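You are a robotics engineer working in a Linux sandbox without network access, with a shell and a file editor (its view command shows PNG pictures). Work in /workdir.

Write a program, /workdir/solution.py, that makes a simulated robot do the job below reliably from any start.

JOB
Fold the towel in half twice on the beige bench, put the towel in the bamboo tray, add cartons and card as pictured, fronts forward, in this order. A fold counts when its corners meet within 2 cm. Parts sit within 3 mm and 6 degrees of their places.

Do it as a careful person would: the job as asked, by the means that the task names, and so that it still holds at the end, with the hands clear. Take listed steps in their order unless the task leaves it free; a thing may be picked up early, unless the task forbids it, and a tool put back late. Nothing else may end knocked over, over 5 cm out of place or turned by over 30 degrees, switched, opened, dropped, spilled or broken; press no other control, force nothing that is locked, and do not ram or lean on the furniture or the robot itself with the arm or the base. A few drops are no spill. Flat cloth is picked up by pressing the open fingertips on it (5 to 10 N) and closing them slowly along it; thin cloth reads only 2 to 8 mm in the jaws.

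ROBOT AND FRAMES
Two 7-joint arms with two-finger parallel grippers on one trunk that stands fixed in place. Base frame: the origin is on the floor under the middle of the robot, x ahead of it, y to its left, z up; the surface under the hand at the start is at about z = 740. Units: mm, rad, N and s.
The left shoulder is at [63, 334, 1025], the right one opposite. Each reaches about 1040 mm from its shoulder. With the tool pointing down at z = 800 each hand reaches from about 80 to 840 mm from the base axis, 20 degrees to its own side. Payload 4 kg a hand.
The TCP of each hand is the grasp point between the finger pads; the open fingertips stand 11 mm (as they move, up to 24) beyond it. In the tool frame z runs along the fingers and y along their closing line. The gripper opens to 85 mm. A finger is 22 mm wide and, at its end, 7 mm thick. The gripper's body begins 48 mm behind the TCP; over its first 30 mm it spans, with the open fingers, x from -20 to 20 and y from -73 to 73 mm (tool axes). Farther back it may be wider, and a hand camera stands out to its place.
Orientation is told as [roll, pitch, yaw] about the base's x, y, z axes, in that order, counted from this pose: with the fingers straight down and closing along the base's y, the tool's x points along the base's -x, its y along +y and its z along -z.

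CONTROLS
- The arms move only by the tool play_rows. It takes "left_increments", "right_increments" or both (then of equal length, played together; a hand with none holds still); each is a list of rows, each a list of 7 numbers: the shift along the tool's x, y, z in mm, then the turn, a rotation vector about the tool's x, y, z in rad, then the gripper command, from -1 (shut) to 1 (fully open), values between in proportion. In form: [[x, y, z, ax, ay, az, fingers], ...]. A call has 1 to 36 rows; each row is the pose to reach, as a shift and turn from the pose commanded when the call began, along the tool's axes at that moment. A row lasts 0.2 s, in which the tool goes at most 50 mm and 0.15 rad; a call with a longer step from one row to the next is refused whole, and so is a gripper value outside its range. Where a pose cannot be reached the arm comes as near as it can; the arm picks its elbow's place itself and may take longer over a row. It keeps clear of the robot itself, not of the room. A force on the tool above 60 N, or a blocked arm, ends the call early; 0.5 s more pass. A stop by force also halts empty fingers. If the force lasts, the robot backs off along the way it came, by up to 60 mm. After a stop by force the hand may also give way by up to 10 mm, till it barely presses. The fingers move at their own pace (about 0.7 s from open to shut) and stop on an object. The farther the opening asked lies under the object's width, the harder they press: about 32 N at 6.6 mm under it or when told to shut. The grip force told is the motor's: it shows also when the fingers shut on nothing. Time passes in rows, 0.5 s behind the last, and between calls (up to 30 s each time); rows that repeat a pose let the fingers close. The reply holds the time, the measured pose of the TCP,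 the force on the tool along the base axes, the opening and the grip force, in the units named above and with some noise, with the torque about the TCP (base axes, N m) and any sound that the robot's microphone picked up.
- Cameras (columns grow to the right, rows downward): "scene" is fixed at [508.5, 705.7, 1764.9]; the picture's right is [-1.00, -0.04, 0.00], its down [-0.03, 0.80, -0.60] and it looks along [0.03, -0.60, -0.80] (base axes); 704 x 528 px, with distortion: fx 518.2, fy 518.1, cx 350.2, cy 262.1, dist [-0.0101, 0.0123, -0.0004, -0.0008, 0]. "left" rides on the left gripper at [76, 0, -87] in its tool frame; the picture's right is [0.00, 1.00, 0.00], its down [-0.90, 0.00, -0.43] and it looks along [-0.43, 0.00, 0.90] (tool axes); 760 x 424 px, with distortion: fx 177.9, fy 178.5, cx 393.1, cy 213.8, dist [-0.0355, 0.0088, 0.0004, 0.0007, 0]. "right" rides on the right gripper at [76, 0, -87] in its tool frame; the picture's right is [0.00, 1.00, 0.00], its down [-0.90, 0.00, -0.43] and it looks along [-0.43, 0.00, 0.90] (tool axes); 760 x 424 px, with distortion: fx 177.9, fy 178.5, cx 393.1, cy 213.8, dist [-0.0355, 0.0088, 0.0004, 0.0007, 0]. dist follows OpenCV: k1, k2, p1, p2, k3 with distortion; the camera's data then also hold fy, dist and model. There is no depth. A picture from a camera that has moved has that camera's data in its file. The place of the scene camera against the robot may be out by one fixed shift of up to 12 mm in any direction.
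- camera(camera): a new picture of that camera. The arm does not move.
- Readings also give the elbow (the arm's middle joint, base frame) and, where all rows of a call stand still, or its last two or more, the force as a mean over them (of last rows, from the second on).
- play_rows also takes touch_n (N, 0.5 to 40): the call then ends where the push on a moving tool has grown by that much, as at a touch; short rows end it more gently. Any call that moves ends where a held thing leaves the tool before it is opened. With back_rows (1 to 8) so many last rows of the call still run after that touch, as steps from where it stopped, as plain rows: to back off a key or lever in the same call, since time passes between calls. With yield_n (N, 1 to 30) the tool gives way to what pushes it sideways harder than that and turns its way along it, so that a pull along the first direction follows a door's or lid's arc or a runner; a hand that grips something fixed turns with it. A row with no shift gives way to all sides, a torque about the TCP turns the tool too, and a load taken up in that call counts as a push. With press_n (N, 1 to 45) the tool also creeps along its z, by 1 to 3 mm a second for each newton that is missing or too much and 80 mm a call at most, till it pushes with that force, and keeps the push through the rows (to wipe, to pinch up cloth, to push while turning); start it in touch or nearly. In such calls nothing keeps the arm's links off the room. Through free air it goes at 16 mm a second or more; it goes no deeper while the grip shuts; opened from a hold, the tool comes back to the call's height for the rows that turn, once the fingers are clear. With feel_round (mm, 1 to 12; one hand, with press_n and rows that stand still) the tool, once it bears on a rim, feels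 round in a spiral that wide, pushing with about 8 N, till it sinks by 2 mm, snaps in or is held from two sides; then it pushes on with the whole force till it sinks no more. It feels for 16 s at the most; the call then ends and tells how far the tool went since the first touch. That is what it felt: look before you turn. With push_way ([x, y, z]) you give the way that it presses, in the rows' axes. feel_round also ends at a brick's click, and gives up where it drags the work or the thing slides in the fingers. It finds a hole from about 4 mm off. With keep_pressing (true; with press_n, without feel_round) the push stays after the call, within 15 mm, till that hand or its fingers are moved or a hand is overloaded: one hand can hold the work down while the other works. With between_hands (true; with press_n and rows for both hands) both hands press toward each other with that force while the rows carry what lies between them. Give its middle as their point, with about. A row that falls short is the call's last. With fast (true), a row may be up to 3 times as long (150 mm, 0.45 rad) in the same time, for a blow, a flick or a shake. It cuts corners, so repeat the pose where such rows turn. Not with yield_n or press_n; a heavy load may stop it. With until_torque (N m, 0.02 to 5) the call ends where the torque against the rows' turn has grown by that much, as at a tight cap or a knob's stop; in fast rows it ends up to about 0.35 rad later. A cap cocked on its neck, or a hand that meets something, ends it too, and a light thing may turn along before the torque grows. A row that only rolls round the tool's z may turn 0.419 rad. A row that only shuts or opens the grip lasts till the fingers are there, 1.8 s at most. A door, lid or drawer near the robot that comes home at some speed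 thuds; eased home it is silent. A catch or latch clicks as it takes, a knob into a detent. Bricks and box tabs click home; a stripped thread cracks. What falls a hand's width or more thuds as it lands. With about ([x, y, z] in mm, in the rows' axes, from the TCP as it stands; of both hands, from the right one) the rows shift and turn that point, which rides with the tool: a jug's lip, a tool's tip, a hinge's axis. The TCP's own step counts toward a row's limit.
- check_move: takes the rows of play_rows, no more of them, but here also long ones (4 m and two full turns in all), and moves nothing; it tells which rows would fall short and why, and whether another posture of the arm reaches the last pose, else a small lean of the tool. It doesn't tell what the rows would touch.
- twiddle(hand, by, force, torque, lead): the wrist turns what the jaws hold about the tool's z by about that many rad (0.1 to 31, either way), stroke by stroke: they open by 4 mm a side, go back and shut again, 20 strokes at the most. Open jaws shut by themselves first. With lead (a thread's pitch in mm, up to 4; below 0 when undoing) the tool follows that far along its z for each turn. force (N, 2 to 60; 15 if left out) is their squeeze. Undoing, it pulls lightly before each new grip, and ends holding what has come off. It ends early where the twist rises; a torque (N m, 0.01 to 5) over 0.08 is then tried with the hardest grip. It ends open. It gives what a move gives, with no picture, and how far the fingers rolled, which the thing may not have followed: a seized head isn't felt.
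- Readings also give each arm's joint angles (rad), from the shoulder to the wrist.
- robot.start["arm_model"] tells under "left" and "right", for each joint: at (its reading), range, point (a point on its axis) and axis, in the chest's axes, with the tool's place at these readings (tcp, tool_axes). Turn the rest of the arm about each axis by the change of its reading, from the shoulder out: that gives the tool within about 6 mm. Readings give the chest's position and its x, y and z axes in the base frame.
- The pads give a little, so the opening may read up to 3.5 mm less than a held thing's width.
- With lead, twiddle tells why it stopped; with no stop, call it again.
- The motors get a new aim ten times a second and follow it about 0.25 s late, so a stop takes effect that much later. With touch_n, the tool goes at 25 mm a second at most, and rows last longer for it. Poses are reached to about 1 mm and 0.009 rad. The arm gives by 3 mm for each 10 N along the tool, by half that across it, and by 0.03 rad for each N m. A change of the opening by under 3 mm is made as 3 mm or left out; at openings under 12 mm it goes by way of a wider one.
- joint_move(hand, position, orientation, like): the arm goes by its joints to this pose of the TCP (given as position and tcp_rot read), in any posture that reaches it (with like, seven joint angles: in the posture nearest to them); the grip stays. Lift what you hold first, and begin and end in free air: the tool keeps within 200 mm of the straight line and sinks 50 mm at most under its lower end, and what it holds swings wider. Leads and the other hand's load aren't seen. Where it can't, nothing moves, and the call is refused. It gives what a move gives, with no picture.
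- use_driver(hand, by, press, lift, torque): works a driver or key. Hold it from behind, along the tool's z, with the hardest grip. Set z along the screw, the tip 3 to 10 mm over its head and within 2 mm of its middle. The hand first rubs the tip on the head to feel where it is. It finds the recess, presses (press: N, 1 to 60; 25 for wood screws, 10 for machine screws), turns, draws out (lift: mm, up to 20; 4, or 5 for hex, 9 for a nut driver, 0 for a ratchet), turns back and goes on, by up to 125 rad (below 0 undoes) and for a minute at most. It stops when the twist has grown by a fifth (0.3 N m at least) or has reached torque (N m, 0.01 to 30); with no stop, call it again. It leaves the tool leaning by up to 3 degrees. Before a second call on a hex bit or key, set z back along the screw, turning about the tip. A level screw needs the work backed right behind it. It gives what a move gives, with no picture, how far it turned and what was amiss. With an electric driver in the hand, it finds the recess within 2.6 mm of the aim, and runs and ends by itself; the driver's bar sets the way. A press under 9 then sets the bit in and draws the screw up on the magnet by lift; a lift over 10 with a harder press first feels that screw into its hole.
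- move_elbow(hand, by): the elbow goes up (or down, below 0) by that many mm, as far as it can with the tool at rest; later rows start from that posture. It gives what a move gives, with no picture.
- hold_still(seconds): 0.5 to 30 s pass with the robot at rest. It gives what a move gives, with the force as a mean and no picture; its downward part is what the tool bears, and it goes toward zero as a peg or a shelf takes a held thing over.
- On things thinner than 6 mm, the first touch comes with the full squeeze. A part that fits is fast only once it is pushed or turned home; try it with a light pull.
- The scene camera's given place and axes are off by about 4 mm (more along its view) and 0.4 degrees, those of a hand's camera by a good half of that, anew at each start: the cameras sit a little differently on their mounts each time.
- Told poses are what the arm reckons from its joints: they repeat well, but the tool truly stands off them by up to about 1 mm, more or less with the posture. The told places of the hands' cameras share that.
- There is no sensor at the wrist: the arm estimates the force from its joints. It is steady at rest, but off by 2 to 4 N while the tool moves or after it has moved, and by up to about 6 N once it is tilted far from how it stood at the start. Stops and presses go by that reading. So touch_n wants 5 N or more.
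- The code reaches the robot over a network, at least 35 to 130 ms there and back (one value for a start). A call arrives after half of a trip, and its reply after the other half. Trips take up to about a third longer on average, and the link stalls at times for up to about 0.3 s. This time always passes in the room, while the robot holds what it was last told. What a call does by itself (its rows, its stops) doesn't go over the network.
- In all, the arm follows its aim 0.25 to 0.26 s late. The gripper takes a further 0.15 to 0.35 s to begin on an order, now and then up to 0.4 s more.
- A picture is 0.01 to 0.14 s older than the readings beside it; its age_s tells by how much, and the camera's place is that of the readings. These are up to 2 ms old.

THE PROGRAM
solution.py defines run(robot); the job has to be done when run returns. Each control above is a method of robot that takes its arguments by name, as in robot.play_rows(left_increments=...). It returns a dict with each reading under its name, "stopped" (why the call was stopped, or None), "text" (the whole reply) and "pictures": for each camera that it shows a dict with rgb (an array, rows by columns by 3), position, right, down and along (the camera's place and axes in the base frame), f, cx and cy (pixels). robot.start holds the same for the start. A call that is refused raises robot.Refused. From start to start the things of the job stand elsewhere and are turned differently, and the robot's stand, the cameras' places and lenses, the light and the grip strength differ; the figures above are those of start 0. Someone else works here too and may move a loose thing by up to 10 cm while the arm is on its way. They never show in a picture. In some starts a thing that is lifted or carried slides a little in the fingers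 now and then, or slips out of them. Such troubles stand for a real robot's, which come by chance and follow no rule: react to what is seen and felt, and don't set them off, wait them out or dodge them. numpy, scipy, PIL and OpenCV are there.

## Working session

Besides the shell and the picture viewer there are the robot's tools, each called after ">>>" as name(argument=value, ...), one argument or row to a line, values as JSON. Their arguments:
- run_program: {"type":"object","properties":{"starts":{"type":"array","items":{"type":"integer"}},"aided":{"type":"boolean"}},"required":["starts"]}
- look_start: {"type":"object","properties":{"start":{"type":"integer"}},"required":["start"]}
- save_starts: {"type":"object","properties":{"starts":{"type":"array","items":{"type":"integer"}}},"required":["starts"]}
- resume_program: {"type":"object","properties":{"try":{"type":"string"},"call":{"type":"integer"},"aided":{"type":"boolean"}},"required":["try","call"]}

Start 0 reads:
clock: 0.0
left_position: [375.1, 18.1, 1039.1]
left_tcp_rot: [0.0, 0.002, 0.0]
left_ft_force: [0.0, 0.0, 0.0]
left_wrist_torque: [0.0, 0.0, 0.0]
left_gripper_width: 85.2
left_finger_force: 0.1
left_joint angles: [0.707, 0.339, -0.099, 1.47, 0.033, 1.337, 2.335]
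left_elbow: [169.1, 243.9, 1422.0]
right_position: [481.5, -401.8, 1078.4]
right_tcp_rot: [0.0, 0.0, 0.002]
right_ft_force: [0.0, 0.0, 0.0]
right_wrist_torque: [0.0, 0.0, 0.0]
right_gripper_width: 85.2
right_finger_force: 0.1
right_joint angles: [0.623, 0.457, 1.257, 1.452, -0.435, 1.543, -2.527]
right_elbow: [221.1, -226.2, 1400.0]
chest position: [0.1, -0.1, 1024.7]
chest axes: [[1.0, 0.0004, 0.0], [-0.0004, 1.0, 0.0], [0.0, 0.0, 1.0]]
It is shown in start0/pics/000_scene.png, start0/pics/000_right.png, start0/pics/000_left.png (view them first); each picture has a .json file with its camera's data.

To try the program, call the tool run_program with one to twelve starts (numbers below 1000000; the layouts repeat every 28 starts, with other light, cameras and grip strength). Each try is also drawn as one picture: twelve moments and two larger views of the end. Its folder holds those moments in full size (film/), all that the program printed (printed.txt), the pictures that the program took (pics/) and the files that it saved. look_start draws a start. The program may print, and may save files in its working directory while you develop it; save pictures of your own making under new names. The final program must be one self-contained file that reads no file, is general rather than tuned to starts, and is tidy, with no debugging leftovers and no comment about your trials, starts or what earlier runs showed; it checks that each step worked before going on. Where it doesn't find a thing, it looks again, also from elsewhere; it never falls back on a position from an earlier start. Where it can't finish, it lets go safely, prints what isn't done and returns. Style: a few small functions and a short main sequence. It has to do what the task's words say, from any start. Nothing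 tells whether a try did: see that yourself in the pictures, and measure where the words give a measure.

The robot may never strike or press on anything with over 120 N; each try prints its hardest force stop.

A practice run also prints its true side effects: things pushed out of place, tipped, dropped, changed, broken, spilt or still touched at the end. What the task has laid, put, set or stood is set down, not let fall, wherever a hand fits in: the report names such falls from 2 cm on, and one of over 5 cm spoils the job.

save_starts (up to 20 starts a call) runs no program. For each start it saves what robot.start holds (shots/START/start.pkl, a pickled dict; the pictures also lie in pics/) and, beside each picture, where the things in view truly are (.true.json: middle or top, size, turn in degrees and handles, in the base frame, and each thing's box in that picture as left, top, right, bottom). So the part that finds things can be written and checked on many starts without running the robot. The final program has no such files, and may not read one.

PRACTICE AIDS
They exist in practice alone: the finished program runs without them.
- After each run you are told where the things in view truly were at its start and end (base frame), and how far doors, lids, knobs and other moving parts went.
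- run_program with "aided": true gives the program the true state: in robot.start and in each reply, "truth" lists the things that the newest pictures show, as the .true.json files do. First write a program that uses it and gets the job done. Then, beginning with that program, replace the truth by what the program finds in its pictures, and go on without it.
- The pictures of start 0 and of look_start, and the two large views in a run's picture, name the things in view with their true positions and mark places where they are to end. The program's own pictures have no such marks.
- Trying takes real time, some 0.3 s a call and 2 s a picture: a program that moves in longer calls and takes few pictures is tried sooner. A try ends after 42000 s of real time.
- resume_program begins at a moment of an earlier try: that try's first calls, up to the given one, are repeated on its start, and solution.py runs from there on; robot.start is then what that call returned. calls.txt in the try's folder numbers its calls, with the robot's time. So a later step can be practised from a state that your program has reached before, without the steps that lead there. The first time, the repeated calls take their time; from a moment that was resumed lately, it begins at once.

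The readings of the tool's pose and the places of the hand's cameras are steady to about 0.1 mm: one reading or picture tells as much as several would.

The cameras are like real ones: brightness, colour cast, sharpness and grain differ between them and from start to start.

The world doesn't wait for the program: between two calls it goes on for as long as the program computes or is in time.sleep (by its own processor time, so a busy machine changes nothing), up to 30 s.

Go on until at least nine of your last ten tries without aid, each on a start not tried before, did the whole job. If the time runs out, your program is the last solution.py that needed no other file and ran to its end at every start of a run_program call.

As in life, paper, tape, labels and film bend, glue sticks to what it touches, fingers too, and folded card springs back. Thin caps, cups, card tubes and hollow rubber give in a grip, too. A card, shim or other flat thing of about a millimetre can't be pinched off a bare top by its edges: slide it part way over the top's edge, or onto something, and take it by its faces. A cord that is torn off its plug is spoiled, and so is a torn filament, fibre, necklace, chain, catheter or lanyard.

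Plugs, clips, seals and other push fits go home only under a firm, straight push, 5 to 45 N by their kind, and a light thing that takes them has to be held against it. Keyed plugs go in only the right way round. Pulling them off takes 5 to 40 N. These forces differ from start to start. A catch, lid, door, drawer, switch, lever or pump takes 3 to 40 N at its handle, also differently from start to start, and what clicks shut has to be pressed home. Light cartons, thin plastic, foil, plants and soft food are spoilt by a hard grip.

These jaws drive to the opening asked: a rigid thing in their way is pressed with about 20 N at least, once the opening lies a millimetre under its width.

```bash
cd /workdir; ls -laR . | head -60; cat start0/pics/*.json; nproc; free -g; python3 -c "import cv2, numpy, scipy; print(cv2.__version__, numpy.__version__, scipy.__version__)"
```

```text
.:
total 16
drwxr-xr-x  4 agent agent 4096 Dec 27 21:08 .
drwxr-xr-x 22 root  root  4096 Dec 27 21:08 ..
drwxr-xr-x  2 agent agent 4096 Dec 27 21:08 pics
drwxr-xr-x  3 agent agent 4096 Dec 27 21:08 start0

./pics:
total 8
drwxr-xr-x 2 agent agent 4096 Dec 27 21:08 .
drwxr-xr-x 4 agent agent 4096 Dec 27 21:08 ..

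./start0:
total 12
drwxr-xr-x 3 agent agent 4096 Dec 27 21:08 .
drwxr-xr-x 4 agent agent 4096 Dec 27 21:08 ..
drwxr-xr-x 2 agent agent 4096 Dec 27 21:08 pics

./start0/pics:
total 1380
drwxr-xr-x 2 agent agent   4096 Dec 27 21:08 .
drwxr-xr-x 3 agent agent   4096 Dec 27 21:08 ..
-rw-r--r-- 1 agent agent    269 Jan  1  1970 000_left.json
-rw-r--r-- 1 agent agent 437678 Jan  1  1970 000_left.png
-rw-r--r-- 1 agent agent    271 Jan  1  1970 000_right.json
-rw-r--r-- 1 agent agent 390211 Jan  1  1970 000_right.png
-rw-r--r-- 1 agent agent    270 Jan  1  1970 000_scene.json
-rw-r--r-- 1 agent agent 557819 Jan  1  1970 000_scene.png
{"position": [299.8, 16.9, 1126.5], "right": [0.0009, 1.0, 0.0001], "down": [0.9033, -0.0009, 0.429], "along": [0.429, -0.0003, -0.9033], "f": 177.9, "cx": 393.1, "cy": 213.8, "fy": 178.5, "dist": [-0.0355, 0.0088, 0.0004, 0.0007, 0], "model": "radial", "age_s": 0.026}{"position": [406.2, -400.8, 1164.7], "right": [-0.0008, 1.0, 0.0006], "down": [0.9029, 0.0005, 0.4298], "along": [0.4298, 0.0009, -0.9029], "f": 177.9, "cx": 393.1, "cy": 213.8, "fy": 178.5, "dist": [-0.0355, 0.0088, 0.0004, 0.0007, 0], "model": "radial", "age_s": 0.03}{"position": [508.5, 705.7, 1764.9], "right": [-0.9991, -0.0416, 0.0], "down": [-0.0333, 0.7993, -0.6], "along": [0.025, -0.5995, -0.8], "f": 518.2, "cx": 350.2, "cy": 262.1, "fy": 518.1, "dist": [-0.0101, 0.0123, -0.0004, -0.0008, 0], "model": "radial", "age_s": 0.057}2
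               total        used        free      shared  buff/cache   available
Mem:               3           0           3           0           0           3
Swap:              0           0           0
4.12.0 2.3.5 1.16.1
```

View /workdir/start0/pics/000_scene.png

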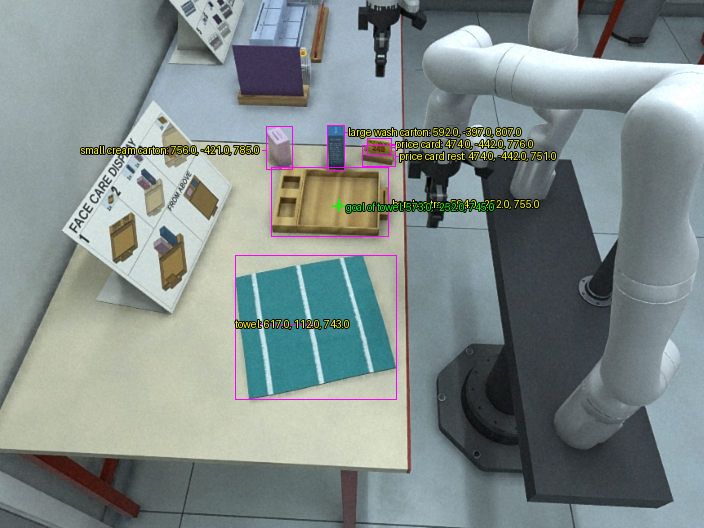

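View /workdir/start0/pics/000_right.png

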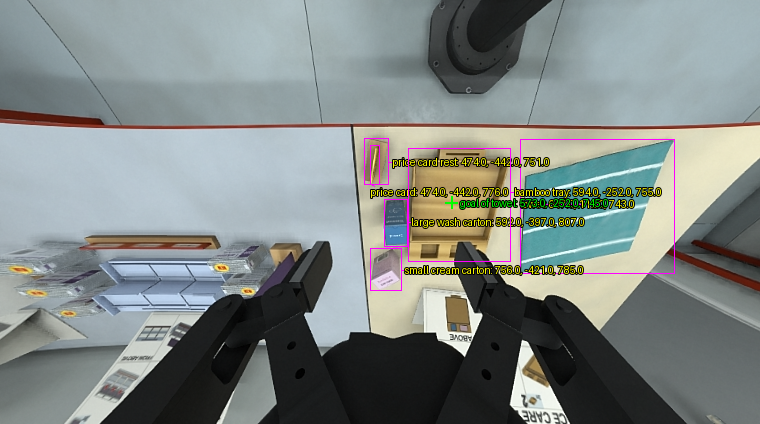

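View /workdir/start0/pics/000_left.png

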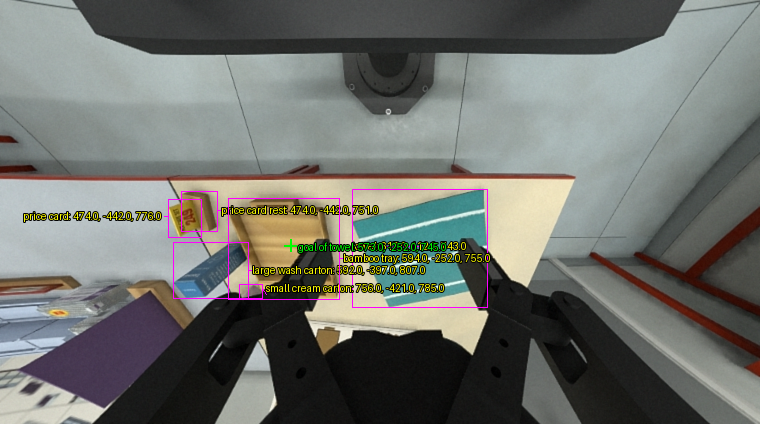

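>>> save_starts(
  starts=[0,1,2,3,4,5,6,7,8,9,10,11,12,13,14,15,16,17,18,19],
)

```text
shots/0: start.pkl, pics/000_scene.true.json, pics/000_right.true.json, pics/000_left.true.json
shots/1: start.pkl, pics/000_scene.true.json, pics/000_right.true.json, pics/000_left.true.json
shots/2: start.pkl, pics/000_scene.true.json, pics/000_right.true.json, pics/000_left.true.json
shots/3: start.pkl, pics/000_scene.true.json, pics/000_right.true.json, pics/000_left.true.json
shots/4: start.pkl, pics/000_scene.true.json, pics/000_right.true.json, pics/000_left.true.json
shots/5: start.pkl, pics/000_scene.true.json, pics/000_right.true.json, pics/000_left.true.json
shots/6: start.pkl, pics/000_scene.true.json, pics/000_right.true.json, pics/000_left.true.json
shots/7: start.pkl, pics/000_scene.true.json, pics/000_right.true.json, pics/000_left.true.json
shots/8: start.pkl, pics/000_scene.true.json, pics/000_right.true.json, pics/000_left.true.json
shots/9: start.pkl, pics/000_scene.true.json, pics/000_right.true.json, pics/000_left.true.json
shots/10: start.pkl, pics/000_scene.true.json, pics/000_right.true.json, pics/000_left.true.json
shots/11: start.pkl, pics/000_scene.true.json, pics/000_right.true.json, pics/000_left.true.json
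shots/12: start.pkl, pics/000_scene.true.json, pics/000_right.true.json, pics/000_left.true.json
shots/13: start.pkl, pics/000_scene.true.json, pics/000_right.true.json, pics/000_left.true.json
shots/14: start.pkl, pics/000_scene.true.json, pics/000_right.true.json, pics/000_left.true.json
shots/15: start.pkl, pics/000_scene.true.json, pics/000_right.true.json, pics/000_left.true.json
shots/16: start.pkl, pics/000_scene.true.json, pics/000_right.true.json, pics/000_left.true.json
shots/17: start.pkl, pics/000_scene.true.json, pics/000_right.true.json, pics/000_left.true.json
shots/18: start.pkl, pics/000_scene.true.json, pics/000_right.true.json, pics/000_left.true.json
shots/19: start.pkl, pics/000_scene.true.json, pics/000_right.true.json, pics/000_left.true.json
```

>>> save_starts(
  starts=[20,21,22,23,24,25,26,27,28,29,30,31,32,33,34,35,36,37,38,39],
)

```text
shots/20: start.pkl, pics/000_scene.true.json, pics/000_right.true.json, pics/000_left.true.json
shots/21: start.pkl, pics/000_scene.true.json, pics/000_right.true.json, pics/000_left.true.json
shots/22: start.pkl, pics/000_scene.true.json, pics/000_right.true.json, pics/000_left.true.json
shots/23: start.pkl, pics/000_scene.true.json, pics/000_right.true.json, pics/000_left.true.json
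shots/24: start.pkl, pics/000_scene.true.json, pics/000_right.true.json, pics/000_left.true.json
shots/25: start.pkl, pics/000_scene.true.json, pics/000_right.true.json, pics/000_left.true.json
shots/26: start.pkl, pics/000_scene.true.json, pics/000_right.true.json, pics/000_left.true.json
shots/27: start.pkl, pics/000_scene.true.json, pics/000_right.true.json, pics/000_left.true.json
shots/28: start.pkl, pics/000_scene.true.json, pics/000_right.true.json, pics/000_left.true.json
shots/29: start.pkl, pics/000_scene.true.json, pics/000_right.true.json, pics/000_left.true.json
shots/30: start.pkl, pics/000_scene.true.json, pics/000_right.true.json, pics/000_left.true.json
shots/31: start.pkl, pics/000_scene.true.json, pics/000_right.true.json, pics/000_left.true.json
shots/32: start.pkl, pics/000_scene.true.json, pics/000_right.true.json, pics/000_left.true.json
shots/33: start.pkl, pics/000_scene.true.json, pics/000_right.true.json, pics/000_left.true.json
shots/34: start.pkl, pics/000_scene.true.json, pics/000_right.true.json, pics/000_left.true.json
shots/35: start.pkl, pics/000_scene.true.json, pics/000_right.true.json, pics/000_left.true.json
shots/36: start.pkl, pics/000_scene.true.json, pics/000_right.true.json, pics/000_left.true.json
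shots/37: start.pkl, pics/000_scene.true.json, pics/000_right.true.json, pics/000_left.true.json
shots/38: start.pkl, pics/000_scene.true.json, pics/000_right.true.json, pics/000_left.true.json
shots/39: start.pkl, pics/000_scene.true.json, pics/000_right.true.json, pics/000_left.true.json
```

```bash
cd /workdir; ls -R shots/0; cat shots/0/pics/000_scene.true.json; echo; python3 -c "
import pickle
s=pickle.load(open('shots/0/start.pkl','rb'))
for k,v in s.items():
    if k=='pictures':
        for c,p in v.items(): print(c,{a:(b.shape if a=='rgb' else b) for a,b in p.items()})
    else: print(k,':',v)
"
```

```text
shots/0:
pics
start.pkl

shots/0/pics:
000_left.json
000_left.png
000_left.true.json
000_right.json
000_right.png
000_right.true.json
000_scene.json
000_scene.png
000_scene.true.json
{"time_s": 0.0, "things": [{"name": "towel", "centre": [617.0, 112.0, 743.0], "corners": [[423.0, 222.0, 745.0], [506.0, -81.0, 743.0], [812.0, 5.0, 743.0], [728.0, 306.0, 743.0]], "top_z": 747.0, "own_corners": [[423.0, 222.0, 745.0], [506.0, -81.0, 743.0], [812.0, 5.0, 743.0], [728.0, 306.0, 743.0]], "lies_open": 1.0, "box": [235, 255, 396, 399]}, {"name": "beige bench", "top": [815.0, -30.0, 740.0], "size": [900.0, 820.0], "yaw": -90.0}, {"name": "bamboo tray", "top": [573.0, -252.0, 745.0], "size": [200.0, 200.0], "yaw": -90.0}, {"name": "price card", "centre": [474.0, -442.0, 776.0], "size": [70.0, 3.0, 62.0], "yaw": 169.0, "tilt": 0, "foot_top_z": [745.0, 807.0], "box": [367, 138, 391, 155]}, {"name": "small cream carton", "centre": [756.0, -421.0, 785.0], "size": [66.0, 40.0, 90.0], "yaw": 124.0, "tilt": 0, "foot_top_z": [740.0, 830.0], "box": [266, 126, 292, 169]}, {"name": "large wash carton", "centre": [592.0, -397.0, 807.0], "size": [44.0, 44.0, 135.0], "yaw": -86.0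, "tilt": 0, "foot_top_z": [740.0, 875.0], "box": [327, 125, 344, 170]}, {"name": "price card rest", "centre": [474.0, -442.0, 751.0], "size": [90.0, 40.0, 22.0], "yaw": 169.0, "tilt": 0, "foot_top_z": [740.0, 762.0], "box": [362, 145, 395, 166]}, {"name": "bamboo tray", "centre": [594.0, -252.0, 755.0], "size": [212.0, 297.0, 30.0], "yaw": -90.0, "tilt": 0, "foot_top_z": [740.0, 770.0], "box": [271, 167, 388, 236]}]}
stopped : None
text : clock: 0.0
left_position: [375.1, 18.1, 1039.1]
left_tcp_rot: [0.0, 0.002, 0.0]
left_ft_force: [0.0, 0.0, 0.0]
left_wrist_torque: [0.0, 0.0, 0.0]
left_gripper_width: 85.2
left_finger_force: 0.1
left_joint angles: [0.707, 0.339, -0.099, 1.47, 0.033, 1.337, 2.335]
left_elbow: [169.1, 243.9, 1422.0]
right_position: [481.5, -401.8, 1078.4]
right_tcp_rot: [0.0, 0.0, 0.002]
right_ft_force: [0.0, 0.0, 0.0]
right_wrist_torque: [0.0, 0.0, 0.0]
right_gripper_width: 85.2
right_finger_force: 0.1
right_joint angles: [0.623, 0.457, 1.257, 1.452, -0.435, 1.543, -2.527]
right_elbow: [221.1, -226.2, 1400.0]
chest position: [0.1, -0.1, 1024.7]
chest axes: [[1.0, 0.0004, 0.0], [-0.0004, 1.0, 0.0], [0.0, 0.0, 1.0]]
clock : 0.0
left_position : [375.1, 18.1, 1039.1]
left_tcp_rot : [0.0, 0.002, 0.0]
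left_ft_force : [0.0, 0.0, 0.0]
left_wrist_torque : [0.0, 0.0, 0.0]
left_gripper_width : 85.2
left_finger_force : 0.1
left_joint angles : [0.707, 0.339, -0.099, 1.47, 0.033, 1.337, 2.335]
left_elbow : [169.1, 243.9, 1422.0]
right_position : [481.5, -401.8, 1078.4]
right_tcp_rot : [0.0, 0.0, 0.002]
right_ft_force : [0.0, 0.0, 0.0]
right_wrist_torque : [0.0, 0.0, 0.0]
right_gripper_width : 85.2
right_finger_force : 0.1
right_joint angles : [0.623, 0.457, 1.257, 1.452, -0.435, 1.543, -2.527]
right_elbow : [221.1, -226.2, 1400.0]
chest position : [0.1, -0.1, 1024.7]
chest axes : [[1.0, 0.0004, 0.0], [-0.0004, 1.0, 0.0], [0.0, 0.0, 1.0]]
scene {'position': array([ 508.5,  705.7, 1764.9]), 'right': array([-0.9991, -0.0416,  0.    ]), 'down': array([-0.0333,  0.7993, -0.6   ]), 'along': array([ 0.025 , -0.5995, -0.8   ]), 'f': 518.2, 'cx': 350.2, 'cy': 262.1, 'fy': 518.1, 'dist': array([-0.0101,  0.0123, -0.0004, -0.0008,  0.    ]), 'model': 'radial', 'age_s': 0.057, 'rgb': (528, 704, 3)}
right {'position': array([ 406.2, -400.8, 1164.7]), 'right': array([-8.e-04,  1.e+00,  6.e-04]), 'down': array([9.029e-01, 5.000e-04, 4.298e-01]), 'along': array([ 4.298e-01,  9.000e-04, -9.029e-01]), 'f': 177.9, 'cx': 393.1, 'cy': 213.8, 'fy': 178.5, 'dist': array([-0.0355,  0.0088,  0.0004,  0.0007,  0.    ]), 'model': 'radial', 'age_s': 0.03, 'rgb': (424, 760, 3)}
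left {'position': array([ 299.8,   16.9, 1126.5]), 'right': array([9.e-04, 1.e+00, 1.e-04]), 'down': array([ 9.033e-01, -9.000e-04,  4.290e-01]), 'along': array([ 4.290e-01, -3.000e-04, -9.033e-01]), 'f': 177.9, 'cx': 393.1, 'cy': 213.8, 'fy': 178.5, 'dist': array([-0.0355,  0.0088,  0.0004,  0.0007,  0.    ]), 'model': 'radial', 'age_s': 0.026, 'rgb': (424, 760, 3)}
arm_model : {'left': {'at': [0.70686, 0.33824, -0.09896, 1.46974, 0.03299, 1.3364, 2.33455], 'range': [[-3.05433, 3.05433], [-2.19911, 2.19911], [-3.05433, 3.05433], [0.03491, 2.53073], [-3.05433, 3.05433], [-2.04204, 2.04204], [-3.05433, 3.05433]], 'point': [[60.0, 330.0, -128.4], [63.5, 334.1, 0.0], [120.7, 293.6, 198.5], [169.2, 243.8, 397.1], [304.6, 92.9, 348.7], [375.7, 18.3, 324.0], [375.3, 18.2, 156.6]], 'axis': [[0.0, 0.0, -1.0], [0.6495, 0.7604, 0.0], [0.2523, -0.2155, 0.9434], [0.7172, 0.6961, -0.0328], [0.6718, -0.7031, -0.2333], [0.7229, 0.691, -0.0008], [-0.0013, 0.0003, -1.0]], 'slides': [False, False, False, False, False, False, False], 'tcp': [375.2, 18.2, 14.5], 'tool_axes': [[-1.0, 0.001, 0.0013], [0.001, 1.0, 0.0003], [-0.0013, 0.0003, -1.0]]}, 'right': {'at': [0.62308, 0.45728, 1.25664, 1.45159, -0.43389, 1.54252, -2.52724], 'range': [[-3.05433, 3.05433], [-2.19911, 2.19911], [-3.05433, 3.05433], [0.03491, 2.53073], [-3.05433, 3.05433], [-2.04204, 2.04204], [-3.05433, 3.05433]], 'point': [[60.0, -330.0, -128.4], [63.1, -334.4, 0.0], [142.3, -285.4, 188.8], [221.0, -226.4, 374.9], [394.6, -341.6, 366.2], [481.3, -402.4, 363.2], [481.3, -402.1, 195.7]], 'axis': [[0.0, 0.0, 1.0], [-0.5835, 0.8121, 0.0], [-0.3585, -0.2576, -0.8973], [0.5126, 0.749, -0.4198], [-0.8173, 0.5755, 0.0287], [0.5758, 0.8176, 0.0004], [0.0001, -0.0006, 1.0]], 'slides': [False, False, False, False, False, False, False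], 'tcp': [481.3, -402.1, 53.7], 'tool_axes': [[-1.0, -0.0008, 0.0001], [-0.0008, 1.0, 0.0006], [-0.0001, 0.0006, -1.0]]}}
```

```bash
cd /workdir; mkdir -p v; cat > mont.py <<'E'
import sys,cv2,numpy as np
def mont(ims,cols,out,scale=1.0,labels=None):
    ims=[cv2.resize(i,None,fx=scale,fy=scale,interpolation=cv2.INTER_AREA if scale<1 else cv2.INTER_CUBIC) for i in ims]
    h=max(i.shape[0] for i in ims);w=max(i.shape[1] for i in ims)
    rows=(len(ims)+cols-1)//cols
    M=np.zeros((rows*h,cols*w,3),np.uint8)
    for k,i in enumerate(ims):
        if i.ndim==2: i=cv2.cvtColor(i,cv2.COLOR_GRAY2BGR)
        i=i.copy()
        if labels: cv2.putText(i,str(labels[k]),(5,20),0,0.6,(0,0,255),2)
        M[k//cols*h:k//cols*h+i.shape[0],k%cols*w:k%cols*w+i.shape[1]]=i
    cv2.imwrite(out,M)
E
python3 -c "
from mont import *
for j in range(0,28,9):
    r=list(range(j,min(j+9,36)))
    mont([cv2.imread(f'shots/{i}/pics/000_scene.png') for i in r],3,f'v/sc{j}.png',0.9,r)
"
```

```text
(no output)
```

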